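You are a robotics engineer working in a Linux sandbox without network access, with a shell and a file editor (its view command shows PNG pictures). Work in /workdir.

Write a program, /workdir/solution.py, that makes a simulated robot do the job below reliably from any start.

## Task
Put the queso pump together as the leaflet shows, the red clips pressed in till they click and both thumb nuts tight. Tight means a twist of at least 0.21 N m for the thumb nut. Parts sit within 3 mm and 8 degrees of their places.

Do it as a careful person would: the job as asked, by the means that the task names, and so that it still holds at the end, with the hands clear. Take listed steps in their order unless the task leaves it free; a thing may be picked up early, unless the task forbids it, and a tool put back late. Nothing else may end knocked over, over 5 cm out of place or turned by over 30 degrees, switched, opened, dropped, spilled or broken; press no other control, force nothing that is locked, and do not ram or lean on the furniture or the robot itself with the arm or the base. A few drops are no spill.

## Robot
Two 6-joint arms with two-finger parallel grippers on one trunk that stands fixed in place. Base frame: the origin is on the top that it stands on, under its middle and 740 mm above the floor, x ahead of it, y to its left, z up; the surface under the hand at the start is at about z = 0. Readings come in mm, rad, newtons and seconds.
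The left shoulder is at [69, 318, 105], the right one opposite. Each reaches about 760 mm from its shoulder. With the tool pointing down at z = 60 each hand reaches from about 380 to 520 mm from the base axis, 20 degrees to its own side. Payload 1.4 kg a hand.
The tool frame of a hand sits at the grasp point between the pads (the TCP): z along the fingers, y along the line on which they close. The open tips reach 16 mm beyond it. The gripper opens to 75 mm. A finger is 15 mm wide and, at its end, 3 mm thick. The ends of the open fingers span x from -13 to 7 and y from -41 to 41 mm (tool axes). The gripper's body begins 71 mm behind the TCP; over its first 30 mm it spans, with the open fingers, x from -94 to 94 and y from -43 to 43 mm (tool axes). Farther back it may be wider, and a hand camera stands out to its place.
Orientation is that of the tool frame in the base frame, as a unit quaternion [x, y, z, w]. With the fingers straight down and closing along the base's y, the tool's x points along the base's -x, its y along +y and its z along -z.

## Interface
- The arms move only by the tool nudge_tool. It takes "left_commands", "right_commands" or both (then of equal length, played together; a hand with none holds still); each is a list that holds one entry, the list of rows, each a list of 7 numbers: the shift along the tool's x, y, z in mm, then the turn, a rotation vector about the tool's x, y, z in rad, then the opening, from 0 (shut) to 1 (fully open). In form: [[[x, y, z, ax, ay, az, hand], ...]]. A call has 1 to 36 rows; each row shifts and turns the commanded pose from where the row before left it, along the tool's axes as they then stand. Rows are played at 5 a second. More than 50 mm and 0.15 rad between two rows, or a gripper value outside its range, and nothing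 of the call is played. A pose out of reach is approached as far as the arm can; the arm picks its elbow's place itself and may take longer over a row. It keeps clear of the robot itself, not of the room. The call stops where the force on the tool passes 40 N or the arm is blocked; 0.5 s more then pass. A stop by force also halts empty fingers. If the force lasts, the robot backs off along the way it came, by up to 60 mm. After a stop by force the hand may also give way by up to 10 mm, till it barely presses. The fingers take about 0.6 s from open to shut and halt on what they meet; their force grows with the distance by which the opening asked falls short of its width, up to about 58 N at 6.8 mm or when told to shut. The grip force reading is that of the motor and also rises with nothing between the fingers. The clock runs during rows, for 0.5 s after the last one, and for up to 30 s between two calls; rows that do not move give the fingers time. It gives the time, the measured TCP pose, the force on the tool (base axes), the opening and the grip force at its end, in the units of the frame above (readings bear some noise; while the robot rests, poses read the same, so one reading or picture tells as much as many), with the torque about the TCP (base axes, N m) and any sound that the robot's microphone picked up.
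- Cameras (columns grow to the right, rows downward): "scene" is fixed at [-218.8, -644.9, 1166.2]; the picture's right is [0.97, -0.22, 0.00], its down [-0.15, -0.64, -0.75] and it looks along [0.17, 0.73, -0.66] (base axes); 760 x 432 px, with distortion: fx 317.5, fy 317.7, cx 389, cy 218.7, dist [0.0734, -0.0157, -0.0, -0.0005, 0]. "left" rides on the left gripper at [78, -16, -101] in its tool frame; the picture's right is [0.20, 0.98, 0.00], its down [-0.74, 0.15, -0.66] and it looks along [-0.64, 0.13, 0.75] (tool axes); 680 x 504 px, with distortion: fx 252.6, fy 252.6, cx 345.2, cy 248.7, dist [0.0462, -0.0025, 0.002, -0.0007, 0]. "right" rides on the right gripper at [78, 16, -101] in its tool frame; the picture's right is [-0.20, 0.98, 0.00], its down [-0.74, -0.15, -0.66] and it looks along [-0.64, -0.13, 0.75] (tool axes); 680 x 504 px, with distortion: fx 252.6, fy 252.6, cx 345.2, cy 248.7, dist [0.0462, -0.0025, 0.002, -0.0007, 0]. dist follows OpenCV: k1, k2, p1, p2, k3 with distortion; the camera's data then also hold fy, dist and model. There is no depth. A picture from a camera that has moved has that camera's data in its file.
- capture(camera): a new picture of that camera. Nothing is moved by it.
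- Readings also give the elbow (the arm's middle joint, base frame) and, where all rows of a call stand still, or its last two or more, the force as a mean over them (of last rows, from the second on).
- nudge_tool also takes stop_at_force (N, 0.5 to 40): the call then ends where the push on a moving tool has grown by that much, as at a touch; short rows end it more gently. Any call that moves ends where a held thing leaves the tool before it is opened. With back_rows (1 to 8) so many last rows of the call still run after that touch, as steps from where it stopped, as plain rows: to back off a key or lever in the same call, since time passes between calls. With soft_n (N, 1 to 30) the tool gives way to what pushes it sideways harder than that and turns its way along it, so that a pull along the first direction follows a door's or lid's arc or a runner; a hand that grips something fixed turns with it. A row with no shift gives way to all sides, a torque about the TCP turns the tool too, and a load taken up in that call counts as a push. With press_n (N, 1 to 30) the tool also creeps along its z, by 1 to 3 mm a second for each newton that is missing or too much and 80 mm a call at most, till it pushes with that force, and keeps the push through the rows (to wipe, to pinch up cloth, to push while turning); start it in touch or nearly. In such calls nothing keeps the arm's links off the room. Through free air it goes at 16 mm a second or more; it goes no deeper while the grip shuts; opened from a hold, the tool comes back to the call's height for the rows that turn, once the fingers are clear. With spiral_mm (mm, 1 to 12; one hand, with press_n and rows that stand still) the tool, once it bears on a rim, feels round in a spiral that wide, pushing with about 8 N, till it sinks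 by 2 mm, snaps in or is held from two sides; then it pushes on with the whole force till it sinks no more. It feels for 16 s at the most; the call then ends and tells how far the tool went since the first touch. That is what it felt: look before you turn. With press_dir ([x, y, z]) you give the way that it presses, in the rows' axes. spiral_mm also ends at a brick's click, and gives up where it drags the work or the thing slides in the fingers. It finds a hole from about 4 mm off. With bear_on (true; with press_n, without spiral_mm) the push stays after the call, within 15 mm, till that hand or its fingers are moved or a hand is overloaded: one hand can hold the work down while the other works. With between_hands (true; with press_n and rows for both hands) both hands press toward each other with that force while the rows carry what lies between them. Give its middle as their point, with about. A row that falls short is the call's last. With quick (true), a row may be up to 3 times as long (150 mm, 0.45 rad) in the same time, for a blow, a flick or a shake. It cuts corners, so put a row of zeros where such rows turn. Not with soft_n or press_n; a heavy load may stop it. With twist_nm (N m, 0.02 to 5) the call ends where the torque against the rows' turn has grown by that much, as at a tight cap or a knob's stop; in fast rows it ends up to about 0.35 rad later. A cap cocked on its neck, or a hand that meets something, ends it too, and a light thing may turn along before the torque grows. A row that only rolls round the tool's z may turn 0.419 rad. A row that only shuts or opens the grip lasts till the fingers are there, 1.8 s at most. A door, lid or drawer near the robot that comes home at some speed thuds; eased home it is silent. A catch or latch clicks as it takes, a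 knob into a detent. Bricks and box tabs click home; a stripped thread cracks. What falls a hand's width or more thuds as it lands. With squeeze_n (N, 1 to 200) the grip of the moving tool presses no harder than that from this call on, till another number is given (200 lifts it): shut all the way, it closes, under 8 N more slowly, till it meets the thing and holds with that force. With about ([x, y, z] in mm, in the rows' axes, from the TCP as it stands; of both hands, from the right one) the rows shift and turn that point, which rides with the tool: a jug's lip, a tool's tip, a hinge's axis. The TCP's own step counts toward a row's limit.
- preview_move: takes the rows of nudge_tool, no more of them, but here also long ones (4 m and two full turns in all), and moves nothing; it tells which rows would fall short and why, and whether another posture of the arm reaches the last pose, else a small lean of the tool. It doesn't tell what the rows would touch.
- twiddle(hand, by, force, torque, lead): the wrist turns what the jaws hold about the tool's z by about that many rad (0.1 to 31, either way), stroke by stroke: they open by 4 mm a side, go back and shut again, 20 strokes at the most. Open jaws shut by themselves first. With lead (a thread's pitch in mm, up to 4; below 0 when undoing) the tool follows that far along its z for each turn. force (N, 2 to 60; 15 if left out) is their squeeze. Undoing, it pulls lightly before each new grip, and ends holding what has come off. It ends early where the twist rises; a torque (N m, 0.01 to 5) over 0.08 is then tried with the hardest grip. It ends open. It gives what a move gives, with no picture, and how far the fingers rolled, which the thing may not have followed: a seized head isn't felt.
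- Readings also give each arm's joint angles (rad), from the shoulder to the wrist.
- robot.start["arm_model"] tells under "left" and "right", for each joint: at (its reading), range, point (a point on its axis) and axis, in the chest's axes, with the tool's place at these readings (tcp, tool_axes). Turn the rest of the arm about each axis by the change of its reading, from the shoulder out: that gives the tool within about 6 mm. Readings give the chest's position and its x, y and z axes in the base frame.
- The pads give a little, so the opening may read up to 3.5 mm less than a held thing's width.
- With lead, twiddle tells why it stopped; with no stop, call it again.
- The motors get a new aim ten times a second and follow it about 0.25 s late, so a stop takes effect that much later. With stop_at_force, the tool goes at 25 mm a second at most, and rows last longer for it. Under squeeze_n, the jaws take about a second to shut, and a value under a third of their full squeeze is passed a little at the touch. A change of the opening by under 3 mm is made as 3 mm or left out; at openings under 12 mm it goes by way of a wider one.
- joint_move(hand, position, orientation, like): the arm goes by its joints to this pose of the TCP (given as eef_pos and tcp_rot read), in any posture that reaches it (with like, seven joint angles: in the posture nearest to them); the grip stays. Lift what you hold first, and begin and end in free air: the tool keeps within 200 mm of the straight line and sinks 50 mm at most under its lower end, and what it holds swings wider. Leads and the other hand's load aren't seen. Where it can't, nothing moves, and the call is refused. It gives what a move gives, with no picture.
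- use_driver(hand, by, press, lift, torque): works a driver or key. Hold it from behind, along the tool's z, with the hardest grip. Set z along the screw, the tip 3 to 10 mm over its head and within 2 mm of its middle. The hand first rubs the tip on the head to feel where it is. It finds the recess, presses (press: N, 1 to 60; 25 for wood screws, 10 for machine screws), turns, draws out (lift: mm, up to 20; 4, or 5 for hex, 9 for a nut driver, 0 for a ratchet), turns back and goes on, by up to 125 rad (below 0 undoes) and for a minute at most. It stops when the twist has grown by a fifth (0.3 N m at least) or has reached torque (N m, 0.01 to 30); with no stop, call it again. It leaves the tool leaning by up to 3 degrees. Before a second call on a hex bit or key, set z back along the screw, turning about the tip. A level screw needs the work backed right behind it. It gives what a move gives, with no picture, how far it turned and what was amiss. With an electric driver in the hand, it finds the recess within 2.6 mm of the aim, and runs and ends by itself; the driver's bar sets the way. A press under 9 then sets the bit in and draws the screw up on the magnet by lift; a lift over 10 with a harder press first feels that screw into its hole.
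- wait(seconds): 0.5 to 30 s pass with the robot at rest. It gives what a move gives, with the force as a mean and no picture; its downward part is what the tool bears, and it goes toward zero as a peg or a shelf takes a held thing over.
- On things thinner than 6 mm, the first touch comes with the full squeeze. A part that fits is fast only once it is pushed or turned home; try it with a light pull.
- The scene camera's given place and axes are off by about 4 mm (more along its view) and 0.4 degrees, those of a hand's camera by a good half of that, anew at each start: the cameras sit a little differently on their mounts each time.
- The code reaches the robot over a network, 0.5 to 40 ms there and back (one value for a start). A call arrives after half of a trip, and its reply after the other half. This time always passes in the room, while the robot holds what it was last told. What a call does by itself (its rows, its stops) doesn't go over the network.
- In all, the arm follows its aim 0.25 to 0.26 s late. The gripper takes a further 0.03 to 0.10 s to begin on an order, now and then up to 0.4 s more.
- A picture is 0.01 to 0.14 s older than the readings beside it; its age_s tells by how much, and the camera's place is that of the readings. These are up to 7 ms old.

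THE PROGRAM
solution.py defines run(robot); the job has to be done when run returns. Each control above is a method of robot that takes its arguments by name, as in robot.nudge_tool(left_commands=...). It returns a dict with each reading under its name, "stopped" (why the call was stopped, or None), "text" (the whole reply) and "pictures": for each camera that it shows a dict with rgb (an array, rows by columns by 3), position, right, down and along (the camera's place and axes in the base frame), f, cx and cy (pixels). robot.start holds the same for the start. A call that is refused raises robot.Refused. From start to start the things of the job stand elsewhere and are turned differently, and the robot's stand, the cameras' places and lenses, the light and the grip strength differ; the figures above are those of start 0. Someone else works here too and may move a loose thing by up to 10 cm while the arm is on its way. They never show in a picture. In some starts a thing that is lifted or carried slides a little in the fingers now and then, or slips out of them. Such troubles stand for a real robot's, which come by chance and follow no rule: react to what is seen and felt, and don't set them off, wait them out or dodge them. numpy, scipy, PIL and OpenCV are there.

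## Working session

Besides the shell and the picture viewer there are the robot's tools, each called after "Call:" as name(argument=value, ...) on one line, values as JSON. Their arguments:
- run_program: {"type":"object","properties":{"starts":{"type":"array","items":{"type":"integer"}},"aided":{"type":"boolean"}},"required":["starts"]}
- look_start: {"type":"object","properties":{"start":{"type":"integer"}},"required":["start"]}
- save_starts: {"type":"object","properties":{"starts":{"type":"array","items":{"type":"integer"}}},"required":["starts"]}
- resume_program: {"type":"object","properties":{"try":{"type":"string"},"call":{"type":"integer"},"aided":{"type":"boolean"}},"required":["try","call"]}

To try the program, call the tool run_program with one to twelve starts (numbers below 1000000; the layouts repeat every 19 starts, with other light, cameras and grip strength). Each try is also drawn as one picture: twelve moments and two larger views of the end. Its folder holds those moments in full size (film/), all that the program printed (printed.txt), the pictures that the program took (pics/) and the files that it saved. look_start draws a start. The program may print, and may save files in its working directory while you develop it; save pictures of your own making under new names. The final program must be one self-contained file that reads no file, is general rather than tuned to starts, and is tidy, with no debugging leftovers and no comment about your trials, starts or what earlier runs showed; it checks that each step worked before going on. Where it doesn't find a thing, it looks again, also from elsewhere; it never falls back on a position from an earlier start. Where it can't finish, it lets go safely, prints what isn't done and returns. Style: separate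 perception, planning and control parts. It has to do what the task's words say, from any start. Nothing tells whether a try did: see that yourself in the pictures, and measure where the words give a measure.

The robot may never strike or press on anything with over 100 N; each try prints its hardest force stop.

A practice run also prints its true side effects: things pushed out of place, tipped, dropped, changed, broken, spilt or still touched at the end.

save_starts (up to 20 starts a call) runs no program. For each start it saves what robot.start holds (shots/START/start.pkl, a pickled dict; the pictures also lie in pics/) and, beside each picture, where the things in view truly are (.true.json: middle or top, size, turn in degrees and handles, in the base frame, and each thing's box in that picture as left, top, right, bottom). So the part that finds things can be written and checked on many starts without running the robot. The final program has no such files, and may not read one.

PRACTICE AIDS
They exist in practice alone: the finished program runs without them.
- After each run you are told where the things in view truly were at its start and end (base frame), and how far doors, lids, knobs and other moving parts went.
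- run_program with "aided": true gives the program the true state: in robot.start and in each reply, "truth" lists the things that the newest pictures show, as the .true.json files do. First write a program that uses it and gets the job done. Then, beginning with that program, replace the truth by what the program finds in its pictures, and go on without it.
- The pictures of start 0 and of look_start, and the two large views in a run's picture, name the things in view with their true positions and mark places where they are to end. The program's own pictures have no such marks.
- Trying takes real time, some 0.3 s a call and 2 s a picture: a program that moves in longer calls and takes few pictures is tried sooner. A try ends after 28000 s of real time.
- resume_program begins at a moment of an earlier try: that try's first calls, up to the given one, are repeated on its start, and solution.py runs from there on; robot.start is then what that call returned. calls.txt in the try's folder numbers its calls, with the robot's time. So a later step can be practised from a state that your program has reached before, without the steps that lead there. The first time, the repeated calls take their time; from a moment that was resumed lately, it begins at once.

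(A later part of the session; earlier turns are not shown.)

```bash
cd /workdir; cat src/46_parts.py src/82_finding.py
```

```text
# ----------------------------------------------------------------------------------------------
# Perception: loose parts
# ----------------------------------------------------------------------------------------------

def has_colour(name, colours):
    """Which cells of a laid-out picture have a colour; white and black go by the surroundings."""
    red, green, blue = np.moveaxis(colours, -1, 0)
    if name == 'red':
        return (red > 1.76 * green) & (red > 1.62 * blue)
    if name == 'blue':
        return (blue > 1.46 * red) & (blue > 1.19 * green)
    if name == 'golden':
        return (green > 1.55 * blue) & (red > 0.93 * green) & (red < 1.67 * green)
    if name == 'white':
        surroundings = cv2.morphologyEx(green, cv2.MORPH_OPEN, np.ones((17, 17)))
        return (green > 1.25 * surroundings) & (red < 1.14 * blue) & (blue < 1.35 * red)
    surroundings = cv2.morphologyEx(green, cv2.MORPH_CLOSE, np.ones((37, 37)))
    black = (green < 0.66 * surroundings) & (red < 1.2 * blue) & (blue < 1.4 * red)
    return black if name == 'black' else black | has_colour('golden', colours)


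class Mosaic:
    """Pictures of an area, laid out as seen from above."""

    def __init__(self, pictures, site, area, cell=2.0):
        self.grid, self.views = Grid(*area, cell), []
        self.floor = BOARD_TOP * np.clip(1 + site.inside_board(self.grid.places) / 18, 0, 1)
        coarse = Grid(*area, 6.0)
        points = np.dstack([coarse.places, site.surface(coarse.places) + 12])
        for picture in pictures:
            shown = coarse.lay_out(picture, points[..., 2], site.furniture)[1]
            weight = shown * np.minimum(1, 250 / norm(points - picture.eye, axis=2)) ** 2
            self.views.append((picture, cv2.resize(weight.astype('f4'), self.floor.shape[::-1])))

    def share(self, colour, heights, doubt=0.15):
        """For each cell, the share of the views in which it has a colour; near views count more."""
        points = np.dstack([self.grid.places, np.broadcast_to(heights, self.floor.shape)])
        votes, views = 0.0, doubt
        for picture, weight in self.views:
            pixels = picture.pixels(points[::3, ::3])
            pixels = cv2.warpAffine(pixels, np.eye(2, 3) * 3, weight.shape[::-1], borderMode=cv2.BORDER_REPLICATE)
            votes, views = votes + weight * has_colour(colour, picture.colours(pixels)), views + weight
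        return (votes / views).astype('f4')


def find_cloth(pictures, site):
    """Layers of the large red heap: they reach as far as the views leave room for it."""
    centre = place_of(site.board)[:2]
    mosaic = Mosaic(pictures, site, (centre - (400, 800), centre + (200, 620)), 6.0)
    heaps, below = [], 1
    for height in range(10, 150, 25):
        red = cv2.morphologyEx((mosaic.share('red', height, 0.005) > 0.45).astype('u1'),
                               cv2.MORPH_CLOSE, np.ones((5, 5)))
        below = cv2.morphologyEx(red & below, cv2.MORPH_OPEN, np.ones((5, 5) if heaps else (11, 11)))
        for outline in cv2.findContours(below, cv2.RETR_EXTERNAL, cv2.CHAIN_APPROX_SIMPLE)[0]:
            heaps.append((mosaic.grid.places[outline[:, 0, 1], outline[:, 0, 0]], height + 12))
        below = cv2.erode(below, np.ones((3, 3)))
    return heaps


def search_parts(kind, count, mosaic, site):
    """Looks for up to so many more parts of a kind, and enters them in the site."""
    grid, pictures = mosaic.grid, [picture for picture, _ in mosaic.views]
    colour, marks, height = kind.mark
    share = mosaic.share(colour, (BOARD_TOP if kind.large else mosaic.floor) + height)
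    taken = [apply(part.pose, solid) for part in site.parts for solid in part.kind.body.solids]
    taken += [apply(site.leaflet @ shift(-18 * X), LEAFLET.corners)]
    taken += [ring(62, around(12), pillar) for pillar in PILLARS]
    for corners in taken + [outline for outline, _ in site.heaps if colour == 'red']:
        grid.clear(share, corners[:, :2])
    inner = grid.stamp(marks, norm(np.vstack(marks), axis=1).max() + 16)
    outer = cv2.dilate(inner, np.ones((13, 13))) - cv2.dilate(inner, np.ones((5, 5)))
    pattern = inner / inner.sum() - outer / outer.sum()
    fits = []
    for _ in range(count + 7):
        score, spot = grid.best_match(share, pattern, around(90) if kind.large else [0])
        if score < 0.12 or sum(fit.support > 0.6 for fit in fits) == count:
            break
        fit = locate(kind, spot, pictures, site)
        known = [part.middle for part in site.parts] + [apply(other.pose, kind.body.middle) for other in fits]
        if fit and all(norm(middle - apply(fit.pose, kind.body.middle)) > 12 for middle in known):
            fits.append(fit)
            grid.clear(share, apply(fit.pose, kind.body.corners)[:, :2])
        for mark in marks:
            grid.clear(share, apply(spot, lifted(mark, 0))[:, :2])
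    site.parts += [Part(kind, fit.pose) for fit in sorted(fits, key=lambda fit: -fit.support)[:count]]


def blobs_on_housing(colour, pictures, site, count):
    """The points over the housing at which the pictures best agree on a patch of a colour."""
    centre, screens = place_of(site.housing), site.bodies()
    grid, points, scores = Grid(centre[:2] - 130, centre[:2] + 130, 2.0), [], []
    inner = grid.stamp(disc(10), 18)
    for height in centre[2] + np.arange(FLOOR + 9, STUD_TOP + 9, 8):
        votes, views = 0.0, 0.5
        for picture in pictures:
            colours, shown = grid.lay_out(picture, height, screens)
            light = np.log(colours[..., 1])
            values = light if colour == 'white' else -light if 'black' in colour else has_colour(colour, colours)
            votes += shown * cv2.filter2D(values.astype('f4'), -1, inner / inner.sum() - 1 / inner.size)
            views += shown
        points.append(lifted(grid.places.reshape(-1, 2), height))
        scores.append(np.ravel(votes / views))
    points, scores = np.vstack(points), np.concatenate(scores)
    scores *= (np.abs(apply(inverse(site.housing), points)[:, :2] + (12, 0)) < 88).all(1)
    for part in site.parts:
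        scores[norm(points - part.middle, axis=1) < 16] = 0
    for _ in range(count):
        yield (spot := points[scores.argmax()])
        scores[norm((points - spot) * (1, 1, 0.6), axis=1) < 16] = 0


def search_on_housing(kind, pictures, site):
    """The fit of a small part that has fallen onto the housing or into it; None if there is none."""
    body, screens = kind.body, site.bodies()
    turns = np.vstack([kind.lying(20 * DEG), kind.tumbled(25 * DEG)]) @ shift(-body.middle)
    for spot in blobs_on_housing(kind.mark[0], pictures, site, 6):
        if views := best_views(spot, body.radius, pictures, screens):
            fit = best_fit(body, shift(spot) @ turns, views, (9, 9, 9), screens, Fit(shift(spot)))
            is_new = all(norm(part.middle - apply(fit.pose, body.middle)) > 12 for part in site.parts)
            if fit.support > 0.65 and fit.length > 250 and is_new:
                return truest_twin(kind, fit, views, screens)
    return None


def best_views(middle, radius, pictures, screens, count=4):
    """The nearest pictures that show most of a ball, from directions that differ."""
    probes = middle + 0.6 * radius * np.vstack([np.eye(3), -np.eye(3)[:2], np.zeros(3)])
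    toward = np.array([picture.eye for picture in pictures]) - middle
    worth = np.array([picture.shows(probes, screens).mean() ** 3 for picture in pictures]) / norm(toward, axis=1)
    worth[worth < max(0.3 * worth.max(), 4e-4)] = 0
    chosen = []
    while len(chosen) < count and worth.any():
        best = worth.argmax()
        chosen.append(pictures[best])
        worth *= np.clip(norm(unit(toward) - unit(toward[best]), axis=1) / 0.5, 0, 1)
    return chosen


def likeliest(body, poses, pictures, reach, screens=(), count=4):
    """Those of some poses whose edges match best, each shifted by up to reach (x, y, z) to do so."""
    offsets = np.stack(np.meshgrid(*(np.linspace(-r, r, 2 * round(r / 1.5) + 1) for r in reach)), -1).reshape(-1, 3)
    middles = apply(poses, body.middle)
    totals = np.zeros((len(poses), len(offsets)))
    for picture in pictures:
        moves = np.round(picture.pixels(middles.mean(0) + offsets) - picture.pixels(middles.mean(0))).astype(int)
        search = EdgeSearch(picture, np.vstack(picture.pixels(apply(poses, body.corners))), np.abs(moves).max() + 1)
        for total, pose in zip(totals, poses):
            _, pixels, normals, lengths = picture.edges_of(body, pose, screens)
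            scores = cv2.dilate(search.scores(pixels, normals, lengths), np.ones((2, 2))) - 0.3 * lengths.sum()
            total += scores[moves[:, 1] + search.reach, moves[:, 0] + search.reach]
    return [shift(offsets[totals[best].argmax()]) @ poses[best] for best in np.argsort(-totals.max(1))[:count]]


def at_rest(kind, fit, pictures, screens, site):
    """A fit made again on the condition that the part rests flat; None if it doesn't."""
    ups = [fit.pose[:3, :3] @ kind.symmetries[:, :3, :3] @ rest[2, :3] for rest in kind.rests]
    up = max(np.vstack(ups), key=lambda direction: direction[2])
    middle = apply(fit.pose, kind.body.middle)
    if not kind.alike and abs(fit.pose[2, 2]) < 0.5:
        up = unit(Z - fit.pose[:3, 2] * fit.pose[2, 2])
    flat = site.settled(kind, moved(fit.pose, np.r_[turn_of(turn_between(up, Z)), 0, 0, 0], middle))
    if up[2] < np.cos(14 * DEG) or norm(apply(flat, kind.body.middle) - middle) > 8:
        return None
    resting = fit_edges(kind.body, flat, pictures, (0.003, 0.003, 0.2, 8, 8, 0.5), (4, 3, 2, 2), screens)
    return resting if resting.support > fit.support - 0.06 else None


def above_ground(kind, fit, pictures, screens, site):
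    """A fit made again, nearer to the camera, if it has the part sticking in the ground."""
    depth = site.depth(kind, fit.pose)
    if depth < 1:
        return fit
    toward = unit(np.mean([picture.eye for picture in pictures], 0) - place_of(fit.pose))
    return fit_edges(kind.body, shift(depth * toward / toward[2]) @ fit.pose, pictures,
                     (0.06, 0.06, 0.1, 3, 3, 0.4), (4, 3, 2, 2), screens)


def truest_twin(kind, fit, pictures, screens):
    """Of a fit and those of the turns that look much like it, the one that is borne out best."""
    about = shift(kind.body.middle)
    fits = [fit_edges(kind.body, fit.pose @ about @ twin @ inverse(about), pictures,
                      (0.1, 0.1, 0.1, 3, 3, 3), (4, 3, 2, 2), screens)
            for twin in kind.twins]
    return max([fit] + fits, key=lambda other: other.merit)


def locate(kind, spot, pictures, site):
    """The fit of a part that lies about a spot, however it is turned; None if there is none."""
    body = kind.body
    middle = apply(spot, body.middle * kind.large) * (1, 1, 0)
    middle[2] = site.surface(middle) + body.middle[2]
    screens = site.screens(middle)
    views = best_views(middle, body.radius, pictures, screens)
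    if not views:
        return None
    if kind.large:
        flat = turn(Z, yaw_of(spot) + np.array([-3, 0, 3, 177, 180, 183]) * DEG)
        leaning = np.vstack([turn(axis, 6 * DEG) @ flat[1::3] for axis in lifted(ring(1, around(6)), 0)])
    else:
        flat, leaning = kind.lying(12 * DEG), kind.tumbled(20 * DEG)
    best = Fit(spot)
    for turns, reach in ((flat, (9, 9, 3)), (leaning, (9, 9, 6))):
        best = best_fit(body, site.settled(kind, kind.laid(turns, middle, 0)), views, reach, screens, best)
        if best.support > 0.6 and abs(site.inside_board(middle)) > body.radius + 8:
            break
    else:
        nudged = [moved(best.pose, np.r_[axis, 0, 0, 0], apply(best.pose, body.middle))
                  for axis in np.vstack([np.eye(3), -np.eye(3)]) * 2.5 / body.radius]
        best = best_fit(body, np.array(nudged), views, (3, 3, 3), screens, best)
    best = truest_twin(kind, best, views, screens)
    resting = at_rest(kind, best, views, screens, site)
    propped = abs(site.inside_board(middle)) < body.radius + 8
    if best.support < (kind.plain if resting or propped or kind.large else 0.72):
        return None
    best = resting or above_ground(kind, best, views, screens, site)
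    if kind is COVER:
        best.pose = max(best.pose, best.pose @ turn(Z, np.pi), key=lambda pose: skirt_shine(pose, pictures, screens))
    return best


def best_fit(body, poses, views, reach, screens, rival):
    fits = [fit_edges(body, pose, views, (0.25, 0.25, 0.25, 5, 5, 5), (4, 3, 3, 2, 2), screens)
            for pose in likeliest(body, poses, views[:3], reach, screens)]
    return max(fits + [rival], key=lambda fit: fit.merit)


def skirt_shine(pose, pictures, screens):
    """How clearly a line shows on the cover's plate where its skirt would lie behind it."""
    def skirt(radius):
        half = np.vstack([ring(radius, np.linspace(25, 60, 20) * DEG),
                          np.c_[np.linspace(-50, -25, 20), np.full(20, radius)]])
        return apply(pose, lifted(np.vstack([half, half * (1, -1)]), 24))
    lines = np.array([skirt(radius) for radius in (47, 51, 53, 57)])
    shine = 0.0
    for picture in best_views(apply(pose, 24 * Z), 60, pictures, screens, 6):
        inner, first, second, outer = np.log(picture.sample(picture.pixels(lines))[..., 2] + 5)
        shine += np.clip(first + second - inner - outer, -0.05, 0.05)[picture.shows(lines[1], screens)].sum() ** 2
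    return shine
# ----------------------------------------------------------------------------------------------
# Job: finding things
# ----------------------------------------------------------------------------------------------

def find_board(robot, overview):
    """The board's rough pose, from the scene camera."""
    board = search_board([overview])
    if board is None:
        board = search_board([Picture(robot.capture(camera='scene')['pictures']['scene'])])
    if board is None:
        raise Setback('the board is not in view')
    return board


def survey(crew, overview):
    """Finds the housing and the parts, and calibrates the arms that are near them."""
    site, pictures, middle = crew.site, [], crew.site.board[1, 3]
    nearer, other = sorted(FOOT, key=lambda side: abs(FOOT[side][1] - middle))
    for side in 2 * ([nearer, other] if abs(FOOT[other][1] - middle) < 480 else [nearer]):
        if crew.arms[side] not in crew.ready:
            with noted():
                pictures += calibrate(crew, crew.arms[side])
    if not crew.ready:
        raise Lost('the housing is not found')
    site.heaps, site.surveyed = find_cloth(pictures + [overview], site), True
    mosaic = Mosaic(pictures, site, site.area)
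    for kind in (TUBE, COVER, RETAINER, ROTOR, BUSH, CLIP, NUT, ROLLER):
        search_parts(kind, len(kind.seats), mosaic, site)
    for kind in STEPS:
        while len(site.loose(kind)) < len(kind.seats) and hunt(crew, kind, pictures, 4):
            pass


def calibrate(crew, arm):
    """Takes pictures of the board and the housing with one arm, and fits that arm's errors."""
    site, calibration, first = crew.site, Calibration(arm.model), not crew.ready
    crew.wake(arm)
    navigator = crew.navigator(arm)
    pictures = crew.pictures_from(arm, fan_of_views(navigator, site.board))
    picture, fit = search_housing(pictures, site.board)
    for spot in apply(site.board, [(-130, 0, 80), (-130, -170, 80), (-130, 170, 80)]):
        if not fit:
            pictures += crew.pictures_from(arm, varied(views_of(navigator, spot, (280, 340)), [arm.aim], 3))
            picture, fit = search_housing(pictures[-3:], site.board)
    if not fit:
        raise Setback('the housing is not in view')
    if first:
        site.housing = shift((*place_of(fit.pose)[:2], BOARD_TOP)) @ turn(Z, yaw_of(fit.pose))
    calibration.landmark(HOUSING, site.housing, (0.03, 0.03, *LEVEL[2:]) if first else FIXED)
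    calibration.add(HOUSING, picture, fit)
    calibration.solve()
    calibration.use_housing(pictures)
    views = views_of(navigator, apply(calibration.poses[HOUSING], RACE_TOP * Z))
    pictures += crew.pictures_from(arm, varied(views, [arm.aim], 9))
    calibration.use_housing(pictures)
    site.housing = calibration.poses[HOUSING]
    if first:
        site.board = fit_board(pictures, site.board, site.housing)
        overhangs = site.inside_board(apply(site.housing, HOUSING.corners)).min() < -20
        calibration.spreads[HOUSING] = (0.03, 0.03, 0.2, 30, 30, 3) if overhangs else LEVEL
    calibration.landmark(BOARD, site.board, LEVEL if first else FIXED)
    for _ in range(3):
        calibration.use_board(pictures, site.furniture)
    site.housing, site.board = calibration.poses[HOUSING], calibration.poses[BOARD]
    arm.trust_command()
    crew.ready.append(arm)
    return pictures


def calibrate_far(crew, arm, place):
    """Fits the errors of an arm that is needed at a place far from it, on the housing and the board as known."""
    site, calibration = crew.site, Calibration(arm.model)
    crew.park()
    with site.in_doubt():
        crew.wake(arm)
        targets = (apply(site.housing, RACE_TOP * Z), place)
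        views = np.vstack([views_of(crew.navigator(arm), target, (300, 350, 400, 450)) for target in targets])
        pictures = crew.pictures_from(arm, varied(views, [arm.aim], 12))
        crew.park()
    screens = site.bodies()[1:]
    found = [(picture, sight(HOUSING, site.housing, picture, 50, screens)) for picture in pictures]
    found = [(picture, fit) for picture, fit in found if fit]
    if not found:
        raise Setback(f'the housing is not in view of the {arm.side} arm')
    calibration.landmark(HOUSING, site.housing, FIXED)
    calibration.landmark(BOARD, site.board, FIXED)
    calibration.add(HOUSING, *max(found, key=lambda pair: pair[1].support))
    calibration.solve()
    calibration.use_housing(pictures, screens)
    for _ in range(3):
        calibration.use_board(pictures, site.furniture)
    arm.model.handicap = 2.0
    arm.trust_command()
    crew.ready.append(arm)


def find_housing_again(crew):
    """Looks from high up for the housing, which has been moved."""
    site, arm, body, pictures = crew.site, crew.working, crew.site.assembly(), []
    for distances in ((250, 300), (300, 360)):
        with site.in_doubt():
            views = views_of(crew.navigator(arm), apply(site.housing, RACE_TOP * Z), distances)
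            pictures += crew.pictures_from(arm, varied(views, [arm.aim], 3))
        sightings = [sight(body, site.housing, picture, 50) for picture in pictures]
        sightings.append(search_housing(pictures, site.board, body)[1])
        fits = []
        for seen in filter(None, sightings):
            step = step_between(site.housing, seen.pose, 70 * Z) * (0, 0, 1, 1, 1, 0)
            start = moved(site.housing, step, place_of(site.housing))
            fits.append(fit_edges(body, start, pictures, (0.01, 0.01, 0.2, 30, 30, 1), (8, 6, 4, 3, 2, 2)))
        best = max(fits, key=lambda fit: fit.support, default=Fit(None))
        if best.support > 0.5:
            return site.move_housing(best.pose)
    raise Setback('the housing is not in view')


def look_into_housing(crew, kind):
    """Looks for a small part on the housing, unless it went missing far from there; tells whether it is found."""
    site, middle = crew.site, place_of(crew.site.housing)
    if kind.large or norm((site.missing.get(kind, middle) - middle)[:2]) > 170:
        return False
    with site.in_doubt():
        pictures = crew.look_around(apply(site.housing, lifted(ring(45, around(8), (-15, 0)), RACE_TOP)), 4)
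    for picture in pictures:
        register(picture, site)
    if fit := search_on_housing(kind, pictures, site):
        site.parts.append(Part(kind, fit.pose))
        site.missing.pop(kind, None)
    return fit is not None


def hunt(crew, kind, pictures, rounds=8):
    """Looks for one more part, near where it was last seen and then all over; tells whether it is found."""
    site, known, last_seen = crew.site, len(crew.site.parts), crew.site.missing.get(kind)
    places = Grid(*site.area, 20.0).places.reshape(-1, 2)
    places = np.c_[places, site.surface(places) + 10]
    places = places[crew.navigator(crew.working).terrain.height_near(places, 5) < places[:, 2] + 40]
    worth = 1.0 * (np.min([norm(places - FOOT[arm.side], axis=1) for arm in crew.ready], 0) < 580)
    if last_seen is not None:
        worth *= 0.05 + np.exp(-0.5 * (norm(places[:, :2] - last_seen[:2], axis=1) / 80) ** 2)
    neighbours = norm(places[:, None, :2] - places[:, :2], axis=2) < 60

    def count_in(new):
        for picture in new:
            worth[picture.shows(places, site.furniture) & (norm(places - picture.eye, axis=1) < 400)] *= 0.4

    count_in(pictures)
    for _ in range(rounds):
        focus = places[(neighbours @ worth).argmax(), :2]
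        for _ in range(3):
            near = neighbours[(neighbours @ worth).argmax()]
            eyes = [picture.eye for picture in pictures[-2:]]
            new = crew.look_at(places[near & (worth >= np.median(worth[near]))], eyes)
            pictures += new
            worth[near] *= 0.6
            count_in(new)
        for area, shown in (((focus - 190, focus + 190), pictures[-6:]), (site.area, pictures)):
            search_parts(kind, 1, Mosaic(shown, site, area), site)
            if len(site.parts) > known:
                site.missing.pop(kind, None)
                return True
    site.missing.pop(kind, None)
    return False
```

```bash
cd /workdir; cat src/85_handling.py src/90_job.py
```

```text
# ----------------------------------------------------------------------------------------------
# Job: taking a part, putting it down, putting it in
# ----------------------------------------------------------------------------------------------

class Handling:
    """Does things with parts, and keeps the site's record of them true."""

    HOVER = 3.5
    THREADED = 15.0                  # how far a part must be on its pin for it to slide home from there
    SNUG = 4.5                       # how far the soft arm aims past the tube's seat, to lay it against the race
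    HARDEST = 200
    DEAR_PUSH = 8.0

    def __init__(self, crew):
        self.crew, self.site = crew, crew.site
        self.begin_anew()

    def begin_anew(self):
        self.tried = []              # the poses of the tool that this step has used
        self.stops_made = 0
        self.failed_picks = 0        # of the part as it now lies

    def tries_like(self, tool):
        return sum(norm(step_between(other, tool, FINGERTIP) * (90, 90, 90, 1, 1, 1)) < 45 for other in self.tried)

    def best_of(self, reaches):
        """The cheapest reach; those like earlier tries count as dearer, and so does each further stop."""
        return min(reaches, default=None,
                   key=lambda reach: reach.cost + 1.5 * self.tries_like(reach.tool)
                   + self.stops_made * (reach.seat is None))

    def choose(self, parts, sides=None):
        """The part that is easiest to take and put in, and the reach for it if there is any."""
        crew = self.crew
        owners = {reach: part for part in parts
                  for reach in crew.planner(part.kind, part).picks(part.pose, sides, crew.working)}
        reach = self.best_of(owners)
        return owners.get(reach, parts[0]), reach

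    def is_cornered(self, part):
        """Whether a part lies by the robot's body or the tube's place, and will be awkward to take at its step."""
        site = self.site
        if to_pillars(part.middle) > 150 and site.to_tube(apply(part.pose, part.kind.skin)).min() > 25:
            return False
        with site.as_at_step(part.kind):
            return site.is_roofed(part) or is_awkward(self.choose([part])[1])

    def cornered(self, kind):
        return [part for part in self.site.loose(kind) if self.is_cornered(part)]

    def inspect(self, part):
        """Looks at a part from two sides, so as to be sure how it lies."""
        facing = part.pose[:3, 0] if part.kind is CLIP else Z
        part.close_ups = self.crew.look_around(apply(part.pose, part.kind.skin[::5]), 2, part, facing=facing)
        if part.close_ups and not follow_part(part, part.close_ups, self.site, twins=True):
            self.site.lose(part, part.middle)
            fit = locate(part.kind, part.pose if part.kind.large else shift(part.middle), part.close_ups, self.site)
            if fit is None:
                raise Setback('it is not where it was')
            part.pose = fit.pose
            self.site.parts.append(part)
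            del self.site.missing[part.kind]

    def fetch(self, parts):
        """Takes one of some loose parts, or does what it needs first: a close look, a push, the other arm.

        One that lies in the housing comes first, as it may be in the way of the rest.
        """
        part, reach = self.choose([part for part in parts if self.site.in_housing(part)] or parts)
        awkward = (is_awkward(reach) or self.failed_picks > 2 or self.site.is_roofed(part)
                   or to_pillars(part.middle) < 150 and self.is_cornered(part))
        doubtful = awkward or self.failed_picks or part.kind.twins or not part.kind.rests_flat(part.pose)
        if doubtful and part.close_ups is None:
            return self.inspect(part)
        push = awkward and self.choose_push(part)
        if self.crew.spare and not reach and not (push and push.cost < self.DEAR_PUSH):
            calibrate_far(self.crew, self.crew.spare, part.middle)
        elif push:
            self.push(part, push)
        elif reach:
            self.pick(part, reach)
        else:
            part.close_ups = None
            raise Setback('no grasp reaches it, and it cannot be pushed')

    def choose_push(self, part):
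        crew, kind = self.crew, part.kind
        with self.site.as_at_step(kind):
            afterwards = crew.planner(kind, part).navigators
        options = pushes(crew.planner(kind, part), part, crew.planner(kind).navigators, afterwards)
        return min(options, key=lambda push: push.cost + 1.5 * self.tries_like(push.tools[0]), default=None)

    def push(self, part, push):
        """Pushes a part to a roomier place, where it has to be looked for anew."""
        crew, arm = self.crew, self.crew.arms[push.side]
        self.tried.append(push.tools[0])
        crew.go_above(arm, push.tools[0], 30, push.opening)
        land(arm, push.tools[0], 25)
        self.site.lose(part, part.middle + push.shift)
        self.failed_picks = 0
        postures = arm.model.solve(push.tools)
        arm.follow(postures, 0.12, rest=1)
        arm.follow(postures[-2:-1], 0.2)
        crew.rise(arm)

    def pick(self, part, reach):
        """Takes a loose part, after a last look at it from just above."""
        crew, kind = self.crew, part.kind
        arm = crew.arms[reach.side]
        pictures = [picture for picture in part.close_ups or ()
                    if picture.arm is arm.model and not kind.rests_flat(part.pose)]
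        self.tried.append(reach.tool)
        self.failed_picks += 1
        for _ in range(3):
            crew.go_above(arm, reach.tool, 45, reach.opening)
            pictures.append(arm.picture())
            if not follow_part(part, pictures, self.site):
                self.site.lose(part, part.middle)
                raise Setback('it is not where it was')
            planned, (_, reach) = self.tried.pop(), self.choose([part], [arm.side])
            self.tried.append(reach.tool if reach else planned)
            if reach is None:
                raise Setback('the grasp does not fit')
            if norm(step_between(planned, reach.tool, FINGERTIP) * (60, 60, 60, 1, 1, 1)) < 16:
                break
        else:
            crew.go_above(arm, reach.tool, 45, reach.opening)
        arm.opening, part.close_ups = reach.opening, None
        miss = land(arm, reach.tool, 25)
        if norm(miss) > 5:
            raise (Blocked if norm(miss) > 12 else Setback)(f'the fingers stop {norm(miss):.0f} mm from their place')
        arm.grip(0, kind.squeeze)
        width = arm.width
        if not -5.5 < width - reach.grasp.width < 3:
            arm.release(reach.opening)
            raise Setback(f'the fingers shut to {width:.0f} mm instead of {reach.grasp.width:.0f}')
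        self.site.parts.remove(part)
        crew.held = Held(arm, kind, first_held(reach, kind, arm.picture()), replace(reach, seat=None, lift=1.5))
        crew.rise(arm)
        if arm.lag > 14:
            self.put_down(crew.held.origin)
            raise Blocked('it catches on something')
        self.failed_picks = 0

    def check_grasp(self):
        """Looks at the part in the hand, which may have slid; gives the picture."""
        held = self.crew.held
        picture = held.arm.picture()
        grasp = follow_held(held.kind, held.grasp, picture)
        if grasp is None:
            raise Setback('it does not show between the fingers')
        held.grasp = grasp
        return picture

    def deliver(self, to_seat=True):
        """Takes the held part to its seat, or puts it down to be taken anew."""
        held = self.crew.held
        if to_seat:
            self.check_grasp()
        reach = self.best_of(self.crew.planner(held.kind).places(held.arm, held.grasp, to_seat)) or held.origin
        self.tried.append(reach.tool)
        if reach.seat is None:
            self.put_down(reach)
        else:
            self.put_in(reach)

    def let_go(self, opening):
        held = self.crew.held
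        part = Part(held.kind, held.pose)
        held.arm.release(opening)
        self.crew.held = None
        self.site.parts.append(part)
        self.crew.rise(held.arm)
        return part

    def put_down(self, reach):
        crew, held = self.crew, self.crew.held
        crew.go_above(held.arm, reach.tool, 20)
        held.grasp = follow_held(held.kind, held.grasp, held.arm.picture()) or held.grasp
        tool = shift((reach.lift - 0.5) * Z) @ reach.pose @ held.grasp.pose
        held.arm.follow(line_of(held.arm, tool, Z, (15, 10, 5, 0)), 0.1, rest=1)
        self.let_go(reach.opening).pose = reach.pose
        self.stops_made += 1

    def line_up(self, reach):
        """Brings the held part exactly over its seat; gives the run-up and the tool's pose there."""
        crew, site, held = self.crew, self.site, self.crew.held
        kind, arm = held.kind, held.arm
        up = site.housing[:3, 2]
        raised = shift((kind.entry + self.HOVER) * up)
        tool = raised @ reach.tool
        run_up = RunUp(arm, tool, up)
        crew.go(arm, run_up.start(tool))
        for _ in range(4):
            run_up.to(tool)
            picture = self.check_grasp()
            in_hand = [(kind.body, held.pose)]
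            back = register(picture, site, in_hand)
            if kind is ROLLER:
                follow_rotor([picture], site, in_hand)
            wanted = kind.nearest_alike(raised @ back @ site.seat(kind, reach.seat), held.pose)
            tool = wanted @ held.grasp.pose
            miss = step_between(wanted, held.pose, kind.lowest(wanted))
            if norm(miss[3:]) > 15 or norm(miss[:3]) > 12 * DEG:
                raise Setback('it is no longer in line with its seat')
            if norm(miss[3:5]) < 0.8 and norm(miss[:3]) * kind.body.radius < 1.0 and abs(miss[5]) < 1.5:
                break
        return run_up, tool

    def put_in(self, reach):
        """Lowers the held part onto its seat, feeling how far it goes, and lets go of it."""
        held = self.crew.held
        kind, arm = held.kind, held.arm
        run_up, tool = self.line_up(reach)
        way = kind.entry - (THREAD if kind is NUT else reach.lift)
        enough = min(way - 2.5, self.THREADED if kind.slides else way)
        arm.sounds = ''
        reached = run_up.insert(tool, self.HOVER, way, enough)
        if reached < enough:
            raise Setback(f'it sticks {way - reached:.0f} mm above its seat')
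        if kind is TUBE:
            run_up.down(shift(self.SNUG * self.site.housing[:3, 0]) @ tool, self.HOVER + way - 1.5)
        if kind is CLIP:
            arm.grip(0, self.HARDEST)
            if not press(arm, -run_up.direction, apply(held.pose, kind.body.middle), 42):
                raise Setback('it does not click')
        part = self.let_go(min(reach.opening, held.grasp.width + 7) if kind is ROLLER else reach.opening)
        self.check_seat(part, reach.seat, THREAD * (kind is NUT))

    def look_at_seat(self, part, index, height=0.0):
        """Looks from several sides at a part that has been put in; gives its fit and its miss."""
        site, kind = self.site, part.kind
        part.seat, pictures = index, []
        part.pose = kind.nearest_alike(site.seat(kind, index) @ shift(height * Z), part.pose)
        for _ in range(2):
            skin = apply(part.pose, kind.skin)
            top = skin[skin[:, 2] > part.middle[2]]
            for picture in self.crew.look_around(top[::1 + len(top) // 30], 2, part, pictures):
                register(picture, site)
                pictures.append(picture)
            if kind is ROLLER:
                follow_rotor(pictures, site)
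            fit = fit_at_seat(part, part.pose @ shift(-height * Z), pictures, site)
            miss = step_between(part.pose, fit.pose, kind.body.middle)
            seated = fit.support > 0.4 and norm(miss[3:5]) < kind.leeway and miss[5] < 3.0 and norm(miss[:2]) < 6 * DEG
            if seated:
                break
        return seated, fit, miss

    def check_seat(self, part, index, height=0.0):
        """Notes a part as put in if it sits in its seat, or at a height over it."""
        seated, fit, miss = self.look_at_seat(part, index, height)
        if seated:
            part.pose = moved(part.pose, miss * (0, 0, 1, 1, 1, 0), place_of(part.pose))
            part.home = part.kind is not NUT
        elif fit.support > 0.4:
            part.pose, part.seat = fit.pose, None
            raise Setback(f'it lies {norm(miss[3:]):.1f} mm and {norm(miss[:2]) / DEG:.0f} degrees from its seat')
        else:
            self.site.lose(part, part.middle)
            raise Setback('it does not show in its seat')

    def screw_down(self, nut):
        """Runs a nut down its stud and tightens it."""
        crew, site = self.crew, self.site
        if self.tried:
            self.check_seat(nut, nut.seat, THREAD)
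        side, opening, tools = crew.planner(NUT, nut).stroke(site.seat(NUT, nut.seat), crew.working)
        arm, planned = crew.arms[side], site.housing
        self.tried.append(tools[0])
        crew.go_above(arm, tools[0], 30, opening)
        change = register(arm.picture(), site) @ site.housing @ inverse(planned)
        if norm(step_between(np.eye(4), change, nut.middle)[3:]) > 8:
            raise Setback('its stud is not where it was')
        land(arm, change @ tools[0], 22)
        tight = Screwing(arm, change @ tools, opening, site.seat(NUT, nut.seat)).screw(THREAD / PITCH + 3)
        crew.rise(arm)
        if not tight:
            raise Setback('it does not get tight')
        if not self.look_at_seat(nut, nut.seat)[0]:
            raise Setback('it is tight, but does not show on the cover')
        nut.home = True
# ----------------------------------------------------------------------------------------------
# Job: the leaflet's steps
# ----------------------------------------------------------------------------------------------

class Job:
    """Goes through the steps in their order, and tries a step again after a setback."""

    def __init__(self, crew):
        self.crew, self.site, self.handling = crew, crew.site, Handling(crew)

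    def assemble(self):
        for kind in STEPS:
            if kind is TUBE:
                for later in AFTER_TUBE:
                    self.make_room(later)
            while self.left_to_do(kind):
                self.advance(kind)

    def left_to_do(self, kind):
        open_seats = len(self.site.open_seats(kind))
        return 2 * open_seats + len(self.site.slack_nuts()) if kind is NUT else open_seats

    def advance(self, kind):
        """Gets one more part into its seat, or one more nut tight."""
        before = self.left_to_do(kind)
        if not self.persist(kind, self.site.loose, lambda: self.left_to_do(kind) < before, moves=48, mounting=True):
            raise Lost(f'the {kind.name} could not be put in')

    def make_room(self, kind):
        """Gets parts out of tight corners, while the tube does not yet bar the way."""
        def done():
            return not (self.crew.held or kind in self.site.missing or self.handling.cornered(kind))

        self.persist(kind, self.handling.cornered, done, moves=21, mounting=False)

    def persist(self, kind, wanted, done, moves, mounting):
        """Works on the wanted parts of a kind till it is done or too much has gone wrong; tells which."""
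        setbacks, in_this_grasp, astray = 0, 0, False
        self.handling.begin_anew()
        for _ in range(moves):
            try:
                if astray:
                    find_housing_again(self.crew)
                    astray = False
                elif done():
                    return True
                else:
                    self.next_move(kind, wanted, to_seat=mounting and in_this_grasp < 3)
            except SETBACKS as setback:
                print(f'{kind.name}: {setback}')
                astray = astray or isinstance(setback, Astray) or isinstance(setback, Blocked) and self.crew.by_housing
                setbacks, in_this_grasp = setbacks + 1, in_this_grasp + 1
                self.regain()
            if setbacks > moves / 3:
                break
            in_this_grasp *= self.crew.held is not None
        return done()

    def next_move(self, kind, wanted, to_seat):
        crew, site, held = self.crew, self.site, self.crew.held
        if site.slack_nuts():
            self.handling.screw_down(site.slack_nuts()[0])
        elif held:
            self.handling.deliver(to_seat and held.kind is kind)
        elif kind not in site.missing and (parts := wanted(kind)):
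            self.handling.fetch(parts)
        elif not any(look_into_housing(crew, kind) or hunt(crew, kind, []) or site.loose(kind) for _ in range(2)):
            raise Lost(f'the {kind.name} is nowhere in view')

    def regain(self):
        """Gets the hand clear after a setback, and notes where a part has slipped out of it."""
        crew, held = self.crew, self.crew.held
        with noted():
            if held:
                held.arm.grip(0, held.kind.squeeze)
            if held and held.arm.width < min(held.grasp.width - 7, 8):
                self.site.missing[held.kind], crew.held = place_of(held.pose), None
            if crew.working:
                crew.rise(crew.working)

    def withdraw(self):
        """Puts down what is still held, and takes the hands away."""
        for _ in range(4):
            try:
                if self.crew.held:
                    self.handling.deliver(to_seat=False)
                return self.crew.park()
            except SETBACKS as setback:
                print(setback)
                self.regain()

    def report(self):
        undone = [kind.name for kind in STEPS if self.left_to_do(kind)]
        print('not done: ' + ', '.join(undone) if undone else 'done: the pump is together and both nuts are tight')


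def run(robot):
    overview = Picture(robot.start['pictures']['scene'])
    try:
        job = Job(Crew(robot, Site(find_board(robot, overview))))
    except SETBACKS as setback:
        return print(f'nothing is done: {setback}')
    try:
        survey(job.crew, overview)
        job.assemble()
    except (*SETBACKS, Lost) as trouble:
        print(trouble)
    job.withdraw()
    job.report()
```

```bash
cd /workdir; ls runs/036_start276; cat runs/036_start276/printed.txt | head -40; cat dev/ck.py
```

```text
calls.txt
ck_0037_survey.pkl
ck_0044_picked_bush.pkl
ck_0069_bush.pkl
ck_0069_seat_bush.pkl
ck_0076_picked_rotor.pkl
ck_0103_rotor.pkl
ck_0103_seat_rotor.pkl
ck_0112_picked_roller.pkl
ck_0133_roller.pkl
ck_0133_seat_roller.pkl
ck_0140_picked_roller.pkl
ck_0164_roller.pkl
ck_0164_seat_roller.pkl
ck_0173_picked_roller.pkl
ck_0191_roller.pkl
ck_0191_seat_roller.pkl
ck_0199_picked_roller.pkl
ck_0217_roller.pkl
ck_0217_seat_roller.pkl
ck_0228_picked_retainer.pkl
ck_0246_retainer.pkl
ck_0246_seat_retainer.pkl
ck_0250_insp_clip.pkl
ck_0251_short.pkl
ck_0280_insp_clip.pkl
ck_0281_short.pkl
ck_0309_picked_tube.pkl
ck_0325_miss_tube.pkl
ck_0331_miss_tube.pkl
ck_0338_miss_tube.pkl
ck_0345_miss_tube.pkl
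ck_0351_miss_tube.pkl
ck_0357_miss_tube.pkl
ck_0364_miss_tube.pkl
ck_0376_miss_tube.pkl
ck_0382_miss_tube.pkl
ck_0400_miss_tube.pkl
ck_0406_miss_tube.pkl
ck_0429_miss_tube.pkl
ck_0435_miss_tube.pkl
ck_0441_miss_tube.pkl
ck_0448_miss_tube.pkl
ck_0455_miss_tube.pkl
ck_0462_miss_tube.pkl
ck_0469_miss_tube.pkl
ck_0481_miss_tube.pkl
ck_0487_miss_tube.pkl
ck_0495_miss_tube.pkl
ck_0501_miss_tube.pkl
ck_0507_miss_tube.pkl
ck_0514_miss_tube.pkl
ck_0521_miss_tube.pkl
film
film.png
log.txt
ov
pics
printed.txt
solution.py
sim 1139s real 1604s cpu 257s calls 522; [254] clip: the left arm was stopped: fell short | push clip [141. 292.  11.] by [   6. -140.    0.] c3.1 lean 20 z[16. 16. 16.] | [284] clip: the left arm was stopped: fell short | push clip [133. 240.   5.] by [ -24. -107.    0.] c1.5 lean 20 z[5. 5. 5.] | [312] tube: it has slipped in the fingers | [387] tube: it is not where it was | [417] tube: it is not where it was | [521] the tube is nowhere in view | [522] not done: tube, clip, cover, nut
import sys; sys.path.insert(0,'/workdir/dev')
import pump as P; from pump import *; import pickle,glob,time,hook,os
from mont import mont,up,gam,flip
from data import draw
np.set_printoptions(precision=2,suppress=True,linewidth=190)
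class R:
    n=0
    class Refused(Exception): pass
    def preview_move(s,**k): return {'text':''}
def load(path):
    d=hook.Dev.__new__(hook.Dev); d.G=vars(P); d.robot=R(); return d.load(path if os.path.exists(path) else sorted(glob.glob('/workdir/runs/'+path))[0])
from hook import fix
P.ArmModel.handicap=0.0
def files(pat): return sorted(glob.glob('/workdir/runs/'+pat))
def short(f): return f.split('/')[-2][:3]+'s'+f.split('/')[-2].split('start')[1]+':'+f.split('_')[-3 if 'seat' in f or 'picked' in f else -2]
def st(a,b,p): d=step_between(a,b,p); return f'{d[3:].round(1)} {(d[:3]/DEG).round(1)}'
def picture_at(run,call,job):
    """the picture of a capture call, placed by the arm's model in a checkpoint"""
    import json; from PIL import Image
    caps=[int(l.split()[0]) for l in open(f'/workdir/runs/{run}/calls.txt') if l.strip().endswith('capture')]
    fs=sorted((f for f in glob.glob(f'/workdir/runs/{run}/pics/*.png') if not os.path.basename(f).startswith('000')),key=lambda f:int(os.path.basename(f).split('_')[0]))
    f=fs[caps.index(call)]; shot=json.load(open(f[:-3]+'json')); shot['rgb']=np.array(Image.open(f).convert('RGB'))
    arm=job.crew.arms[f.split('_')[-1][:-4]]; tool=stated_pose(shot)@inverse(arm.model.mount); q=arm.model.solve(tool)
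    for _ in range(8):
        T=link_frames(q)[6]; want=shift(-FOOT[arm.side])@tool; q=q+np.linalg.solve(jacobian(q),step_between(T,want,np.zeros(3)))
    return Picture(shot,arm.model,q,np.zeros(6),arm.width)
```

```bash
cd /workdir; awk -F'[][ ]' '$2>=300 && $2<=420' runs/036_start276/log.txt | grep -v "outright\|  run " | cut -c1-230 | head -70; ls runs/036_start276/film runs/036_start276/ov | head -60
```

```text
[300 591s]  follow_part tube True 0.94/597 0.94/594 [399.3 580.4  19.7] tilt 0 ov58
[300 591s] choose tube left cost 0.4 seat 0 w 14/28 at [363. 502.  31.] lean 0
[306 600s]  land miss [-1.4 -0.9 -1.7]
[308 602s]  first_held 0.90/479 [-0.5 -0.8 -2.7] [ 0.5 -0.3  0.4]deg w 12.8 ov59
[310 604s]  follow_held 0.76/480 0.76/484 [ 0.   0.1 -0.1] [-0.1 -0.1 -0.1]deg w 12.8 ov60
[310 604s] places 3 left cost 0.2 seat 0 w 14/28 at [210. 389.  87.] lean 1
[312 608s]   reply stopped in row 11 (left hand): the held thing left the tool; the commanded pose is now the measured one {}
[312 608s] !! tube: it has slipped in the fingers
[364 731s] hunt tube False False
[382 786s] hunt tube True [360. 441.  36.]
[382 786s] choose tube left cost 4.0 seat 0 w 14/28 at [336. 479.  46.] lean 9
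[387 801s]  follow_part tube False 0.42/1035 0.52/519 [359.6 441.4  35.9] tilt 9 ov61
[387 801s] !! tube: it is not where it was
[412 860s] hunt tube True [360. 437.  30.]
[412 860s] choose tube left cost 3.9 seat 0 w 14/28 at [342. 477.  45.] lean 6
[417 872s]  follow_part tube False 0.43/1056 0.50/455 [359.6 437.3  30.1] tilt 6 ov62
[417 872s] !! tube: it is not where it was
runs/036_start276/film:
00_0s.png
01_41s.png
02_89s.png
03_132s.png
04_191s.png
05_268s.png
06_337s.png
07_471s.png
08_665s.png
09_875s.png
10_971s.png
11_1139s.png

runs/036_start276/ov:
001.jpg
002.jpg
003.jpg
004.jpg
005.jpg
006.jpg
007.jpg
008.jpg
009.jpg
010.jpg
011.jpg
012.jpg
013.jpg
014.jpg
015.jpg
016.jpg
017.jpg
018.jpg
019.jpg
020.jpg
021.jpg
022.jpg
023.jpg
024.jpg
025.jpg
026.jpg
027.jpg
028.jpg
029.jpg
030.jpg
031.jpg
032.jpg
033.jpg
034.jpg
035.jpg
036.jpg
037.jpg
038.jpg
039.jpg
040.jpg
041.jpg
042.jpg
043.jpg
044.jpg
045.jpg
```

```bash
cd /workdir; cat src/25_parts.py src/44_site.py
```

```text
# ----------------------------------------------------------------------------------------------
# The pump's parts: how each can lie, where it is held and where it goes
# ----------------------------------------------------------------------------------------------

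DOWN = turn(Y, np.pi)


@dataclass(eq=False)
class Grasp:
    """A pose of the tool in a part's frame, the width held, and how unwelcome the grasp is."""
    pose: np.ndarray
    width: float
    cost: float = 0.0
    mounting_cost: float = 0.0       # on top of that, for putting the part in with it


def grasps(spot, width, leans, beyond, yaw=0.0, roll=0.0, cost=0.0, mounting_cost=0.0):
    """Grasps whose fingers close on a spot along y, turned by yaw and roll, and lean about that line.

    The fingertips reach past the spot by one of the lengths in beyond, the first being best.
    """
    return [Grasp(shift(spot) @ turn(Z, yaw * DEG) @ turn(X, roll * DEG) @ turn(Y, lean * DEG)
                  @ DOWN @ shift(reach * Z - FINGERTIP), width, cost + 0.3 * rank, mounting_cost)
            for lean in leans for rank, reach in enumerate(beyond)]


@dataclass(eq=False)
class Kind:
    """A kind of part.  Its frame lies at the middle of its underside as it is put in."""
    name: str
    body: Body
    mark: tuple                      # a colour, the outlines that have it from above, their height
    seats: np.ndarray                # its poses in the housing's frame
    entry: float                     # how far above its seat it first meets what guides it
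    grasps: list
    alike: int = 1                   # in how many turns about its z it is the same; 0: in all
    reversible: bool = False         # whether it may go in either way up
    slides: bool = False             # whether it goes home by its own weight
    rests: tuple = (np.eye(4),)      # the ways in which it can lie on a level top
    twins: tuple = ()                # turns about its middle after which it looks much the same
    squeeze: float = 30.0
    plain: float = 0.55              # the share of its edges that must show for it to count as seen
    leeway: float = 4.5              # how far aside of its seat it may show; less if nothing centres it

    @cached_property
    def symmetries(self):
        turns = turn(Z, around(self.alike or 24))
        over = shift(self.body.middle) @ turn(Y, np.pi) @ shift(-self.body.middle)
        return np.vstack([turns, over @ turns]) if self.reversible else turns

    @cached_property
    def skin(self):
        return self.body.skin(6.0)

    @property
    def large(self):
        return self.body.radius > 60

    def laid(self, turns, centre, height):
        """Poses with these turns, the part's middle over a centre and its lowest point at a height."""
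        poses = turns @ shift(-self.body.middle)
        lowest = apply(poses, self.body.corners)[..., 2].min(-1)
        return shift(np.multiply.outer(height - lowest, Z) + (*centre[:2], 0)) @ poses

    def lying(self, step):
        """All the turns in which the part can rest, a step of yaw apart."""
        turns = []
        for rest in self.rests:
            alike = self.alike if abs(rest[2, 2]) > 0.5 else 2 if self.reversible else 1
            turns.append(turn(Z, np.arange(0, 2 * np.pi / alike - 1e-6, step) if alike else np.zeros(1)) @ rest)
        return np.vstack(turns)

    def tumbled(self, step):
        """Turns that cover every way in which the part may lean, about a step apart."""
        steepest = np.pi / 2 if self.reversible else np.pi if len(self.rests) > 1 else np.pi / 3
        spins = turn(Z, np.arange(0, 2 * np.pi / self.alike - 1e-6, step) if self.alike else np.zeros(1))
        return np.vstack([turn(Z, way) @ turn(Y, lean) @ spins for lean in np.arange(step, steepest + 0.1, step)
                          for way in around(round(2 * np.pi * np.sin(lean) / step))])

    def rests_flat(self, pose):
        if self.alike:
            return any(abs(pose[2, :3] @ rest[2, :3]) > 0.999 for rest in self.rests)
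        upness = np.abs([rest[2, 2] for rest in self.rests])
        return any(np.abs(abs(pose[2, 2]) - upness) < np.where(upness < 0.5, 0.031, 0.001))

    def lowest(self, pose):
        """The middle of the end that points down."""
        return 2 * self.body.middle * Z * (pose[2, 2] < 0)

    def nearest_alike(self, pose, other):
        """Of the poses that are the same as one for this part, that which is turned most like another."""
        poses = pose @ self.symmetries
        pose = poses[np.sum(poses[:, :3, :3] * other[:3, :3], axis=(1, 2)).argmax()]
        return pose if self.alike else pose @ turn(Z, yaw_of(inverse(pose) @ other))

    def tidied(self, pose):
        """The same pose, with a round part spun so that its y is level."""
        if self.alike or abs(pose[2, 2]) > 0.9995:
            return pose
        return pose @ turn(Z, np.arctan2(-pose[2, 1], -pose[2, 0]))


def seats_at(height, places=((0, 0),)):
    return shift(lifted(places, height))


def disc(radius):
    return [ring(radius, around(16))]


UPRIGHT, ON_SIDE, UPSIDE_DOWN = np.eye(4), turn(Y, np.pi / 2), turn(Y, np.pi)
SLIGHT, STEEP, ALL_ROUND = range(-40, 41, 10), range(-50, 51, 10), range(-180, 180, 10)

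BUSH = Kind('bush', ring_body(17.75, 8.3, 9), ('golden', disc(17), 9), seats_at(FLOOR), SHAFT_TOP - FLOOR,
            grasps((0, 0, 4.5), 35, SLIGHT, (2.5, 1, -0.5, -2)), alike=0, reversible=True, slides=True)
ROTOR = Kind('rotor', rotor_body(), ('black', disc(29), 6), seats_at(49), SHAFT_TOP - 49,
             grasps((0, 0, 22), 48.4, SLIGHT, (6, 2), yaw=45), alike=4, slides=True, squeeze=40.0)
ROLLER = Kind('roller', ring_body(9.6, 3.25, 20), ('white', disc(10), 17), seats_at(54, PINS), 29,
              grasps((0, 0, 12), 19.2, range(-140, 141, 10), (4.5, 2.5))
              + grasps((0, 0, 15), 19.2, STEEP, (2, 0), cost=1.5),
              alike=0, reversible=True, slides=True, rests=(UPRIGHT, ON_SIDE))
RETAINER = Kind('retainer', retainer_body(), ('blue', disc(20), 8), seats_at(74), SHAFT_TOP - 74,
                [grasp for yaw in range(0, 90, 15) for grasp in grasps((0, 0, 15), 23, SLIGHT, (4,), yaw)], alike=4)
TUBE = Kind('tube', tube_body(), ('golden', [solid[:, :2] for solid in tube_body().solids], 7),
            seats_at(LEDGE), RACE_TOP - LEDGE,
            [grasp for y in (TUBE_BEND, -TUBE_BEND) for yaw in (0, 180) for x in (-108, -111, -60, -15)
             for grasp in grasps((x, y, 7), 14, SLIGHT, (4.5, 2.5), yaw)], squeeze=40.0, leeway=2.1)
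CLIP = Kind('clip', clip_body(), ('red', disc(16), 10),
            seats_at(LEDGE, [(SLOT_X, TUBE_BEND), (SLOT_X, -TUBE_BEND)]), RACE_TOP - LEDGE,
            grasps((0, 0, 24), 32, ALL_ROUND, (3, 1, -1, -2.5), mounting_cost=8)
            + grasps((0, 0, 27), 12, ALL_ROUND, (5,), yaw=90)
            + [grasp for roll in (90, -90)
               for grasp in grasps((0, 0, 16.5), 33, range(40, 141, 10), (3, 1, -1), roll=roll)],
            alike=2, rests=(UPRIGHT, ON_SIDE, UPSIDE_DOWN, turn(X, np.pi / 2)), twins=tuple(turn(X, around(4)[1:])))
COVER = Kind('cover', cover_body(), ('black', [rectangle(-6, 6, -23, 23)], 38), seats_at(RACE_TOP), STUD_TOP - POST_TOP,
             [grasp for yaw, width in ((0, 46.8), (90, 10.8), (180, 46.8), (270, 10.8))
              for grasp in grasps((0, 0, 38), width, range(-30, 31, 10), (5,), yaw)], squeeze=45.0, plain=0.5)
NUT = Kind('nut', nut_body(), ('black or golden', disc(15), 14),
           seats_at(POST_TOP + 4, [(0, POST_Y), (0, -POST_Y)]), STUD_TOP - POST_TOP - 4,
           grasps((0, 0, 11.5), 29.5, ALL_ROUND, (4.5, 2.5)) + grasps((0, 0, 13.5), 29.5, STEEP, (2, 0), cost=1.5),
           alike=0, rests=(UPRIGHT, ON_SIDE, UPSIDE_DOWN), twins=(UPSIDE_DOWN,))
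THREAD, PITCH = 6.5, 1.0             # a nut slips over the rest of its stud
STEPS = (BUSH, ROTOR, ROLLER, RETAINER, TUBE, CLIP, COVER, NUT)
AFTER_TUBE = STEPS[STEPS.index(TUBE) + 1:]
# ----------------------------------------------------------------------------------------------
# Perception: what is known of the work place
# ----------------------------------------------------------------------------------------------

@dataclass(eq=False)
class Part:
    kind: Kind
    pose: np.ndarray
    seat: int = None                 # the index of its seat, once it is put in
    home: bool = False               # whether it has been seen in its seat and, if a nut, is tight
    close_ups: list = None           # pictures from near by, if it has been inspected as it now lies

    @property
    def middle(self):
        return apply(self.pose, self.kind.body.middle)


@dataclass
class Site:
    board: np.ndarray
    housing: np.ndarray = None
    surveyed: bool = False
    parts: list = field(default_factory=list)       # all that are not in a hand
    missing: dict = field(default_factory=dict)     # by kind, where a part was when it went missing
    heaps: list = field(default_factory=list)       # outline and height of each layer of cloth

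    @property
    def leaflet(self):
        return self.board @ LEAFLET_ON_BOARD

    @property
    def furniture(self):
        return [(HOUSING, self.housing), (LEAFLET, self.leaflet)]

    @property
    def area(self):
        """The corners of the ground on which parts may lie."""
        return place_of(self.board)[:2] - (400, 450), place_of(self.board)[:2] + (160, 450)

    @contextmanager
    def in_doubt(self):
        """For a while, the arms keep as high above everything as they do before the survey."""
        before, self.surveyed = self.surveyed, False
        try:
            yield
        finally:
            self.surveyed = before

    @contextmanager
    def as_at_step(self, kind):
        """For a while, all parts that go in before those of a kind count as put in."""
        before, earlier = self.parts, STEPS[:STEPS.index(kind)]
        self.parts = [part for part in before if part.kind not in earlier]
        self.parts += [Part(other, self.housing @ seat, index)
                       for other in earlier for index, seat in enumerate(other.seats)]
        try:
            yield
        finally:
            self.parts = before

    def lose(self, part, place):
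        self.parts.remove(part)
        self.missing[part.kind] = place

    def seat(self, kind, index):
        """Where a part is to go; the rotor's pins lie as the play on its shaft has left them."""
        for part in self.parts:
            if kind is ROLLER and part.kind is ROTOR and part.seat is not None:
                return part.pose @ inverse(ROTOR.seats[0]) @ kind.seats[index]
        return self.housing @ kind.seats[index]

    def open_seats(self, kind):
        taken = [part.seat for part in self.parts if part.kind is kind]
        return [index for index in range(len(kind.seats)) if index not in taken]

    def loose(self, kind=None):
        return [part for part in self.parts if part.seat is None and kind in (None, part.kind)]

    def slack_nuts(self):
        return [part for part in self.parts if part.kind is NUT and part.seat is not None and not part.home]

    def move_housing(self, pose):
        """Takes a new pose of the housing, which carries along what is mounted in it."""
        for part in self.parts:
            if part.seat is not None:
                part.pose = pose @ inverse(self.housing) @ part.pose
        self.housing = pose

    def bodies(self, without=None):
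        """The housing and the parts, as (body, pose) pairs."""
        return [(HOUSING, self.housing)] + [(part.kind.body, part.pose) for part in self.parts if part is not without]

    def assembly(self):
        """The housing and the parts that are home in it, as one body in the housing's frame."""
        body = HOUSING
        for part in self.parts:
            if part.home:
                body = body.joined(part.kind.body, inverse(self.housing) @ part.pose)
        return body

    def screens(self, point, without=None):
        """What may hide something at a point."""
        return [(body, pose) for body, pose in self.bodies(without)
                if norm(apply(pose, body.middle) - point) < body.radius + 120]

    def to_tube(self, points):
        """How far points lie from the tube's place, as seen from above."""
        tube = apply(self.seat(TUBE, 0), TUBE.skin[::3])
        return norm(points[..., None, :2] - tube[:, :2], axis=-1).min(-1)

    def in_housing(self, part):
        """Whether a part lies too high to be on the board."""
        return apply(part.pose, part.kind.skin)[:, 2].min() > self.housing[2, 3] + FLOOR - 6

    def is_roofed(self, part):
        """Whether a part lies under an end of the mounted tube, on which it would catch if lifted."""
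        skin = apply(part.pose, part.kind.skin)
        return not self.open_seats(TUBE) and skin[:, 2].max() < BOARD_TOP + LEDGE and self.to_tube(skin).min() < 7

    def inside_board(self, points):
        """How far points lie inside the board's edge; below zero if off the board."""
        flat = (points[..., :2] - place_of(self.board)[:2]) @ self.board[:2, :2]
        return (np.array([270, 330]) - np.abs(flat)).min(-1)

    def surface(self, points):
        """The height of the board, or of the table beside it."""
        return np.where(self.inside_board(points) > 2, BOARD_TOP, 0.0)

    def depth(self, kind, poses):
        """How deep a part would stick in the board or the table; below zero if it floats."""
        skin = apply(poses, kind.skin)
        return (self.surface(skin) - skin[..., 2]).max(-1)

    def settled(self, kind, poses):
        """Poses raised or lowered till the part touches the board or the table."""
        return shift(np.multiply.outer(self.depth(kind, poses), Z)) @ poses
```

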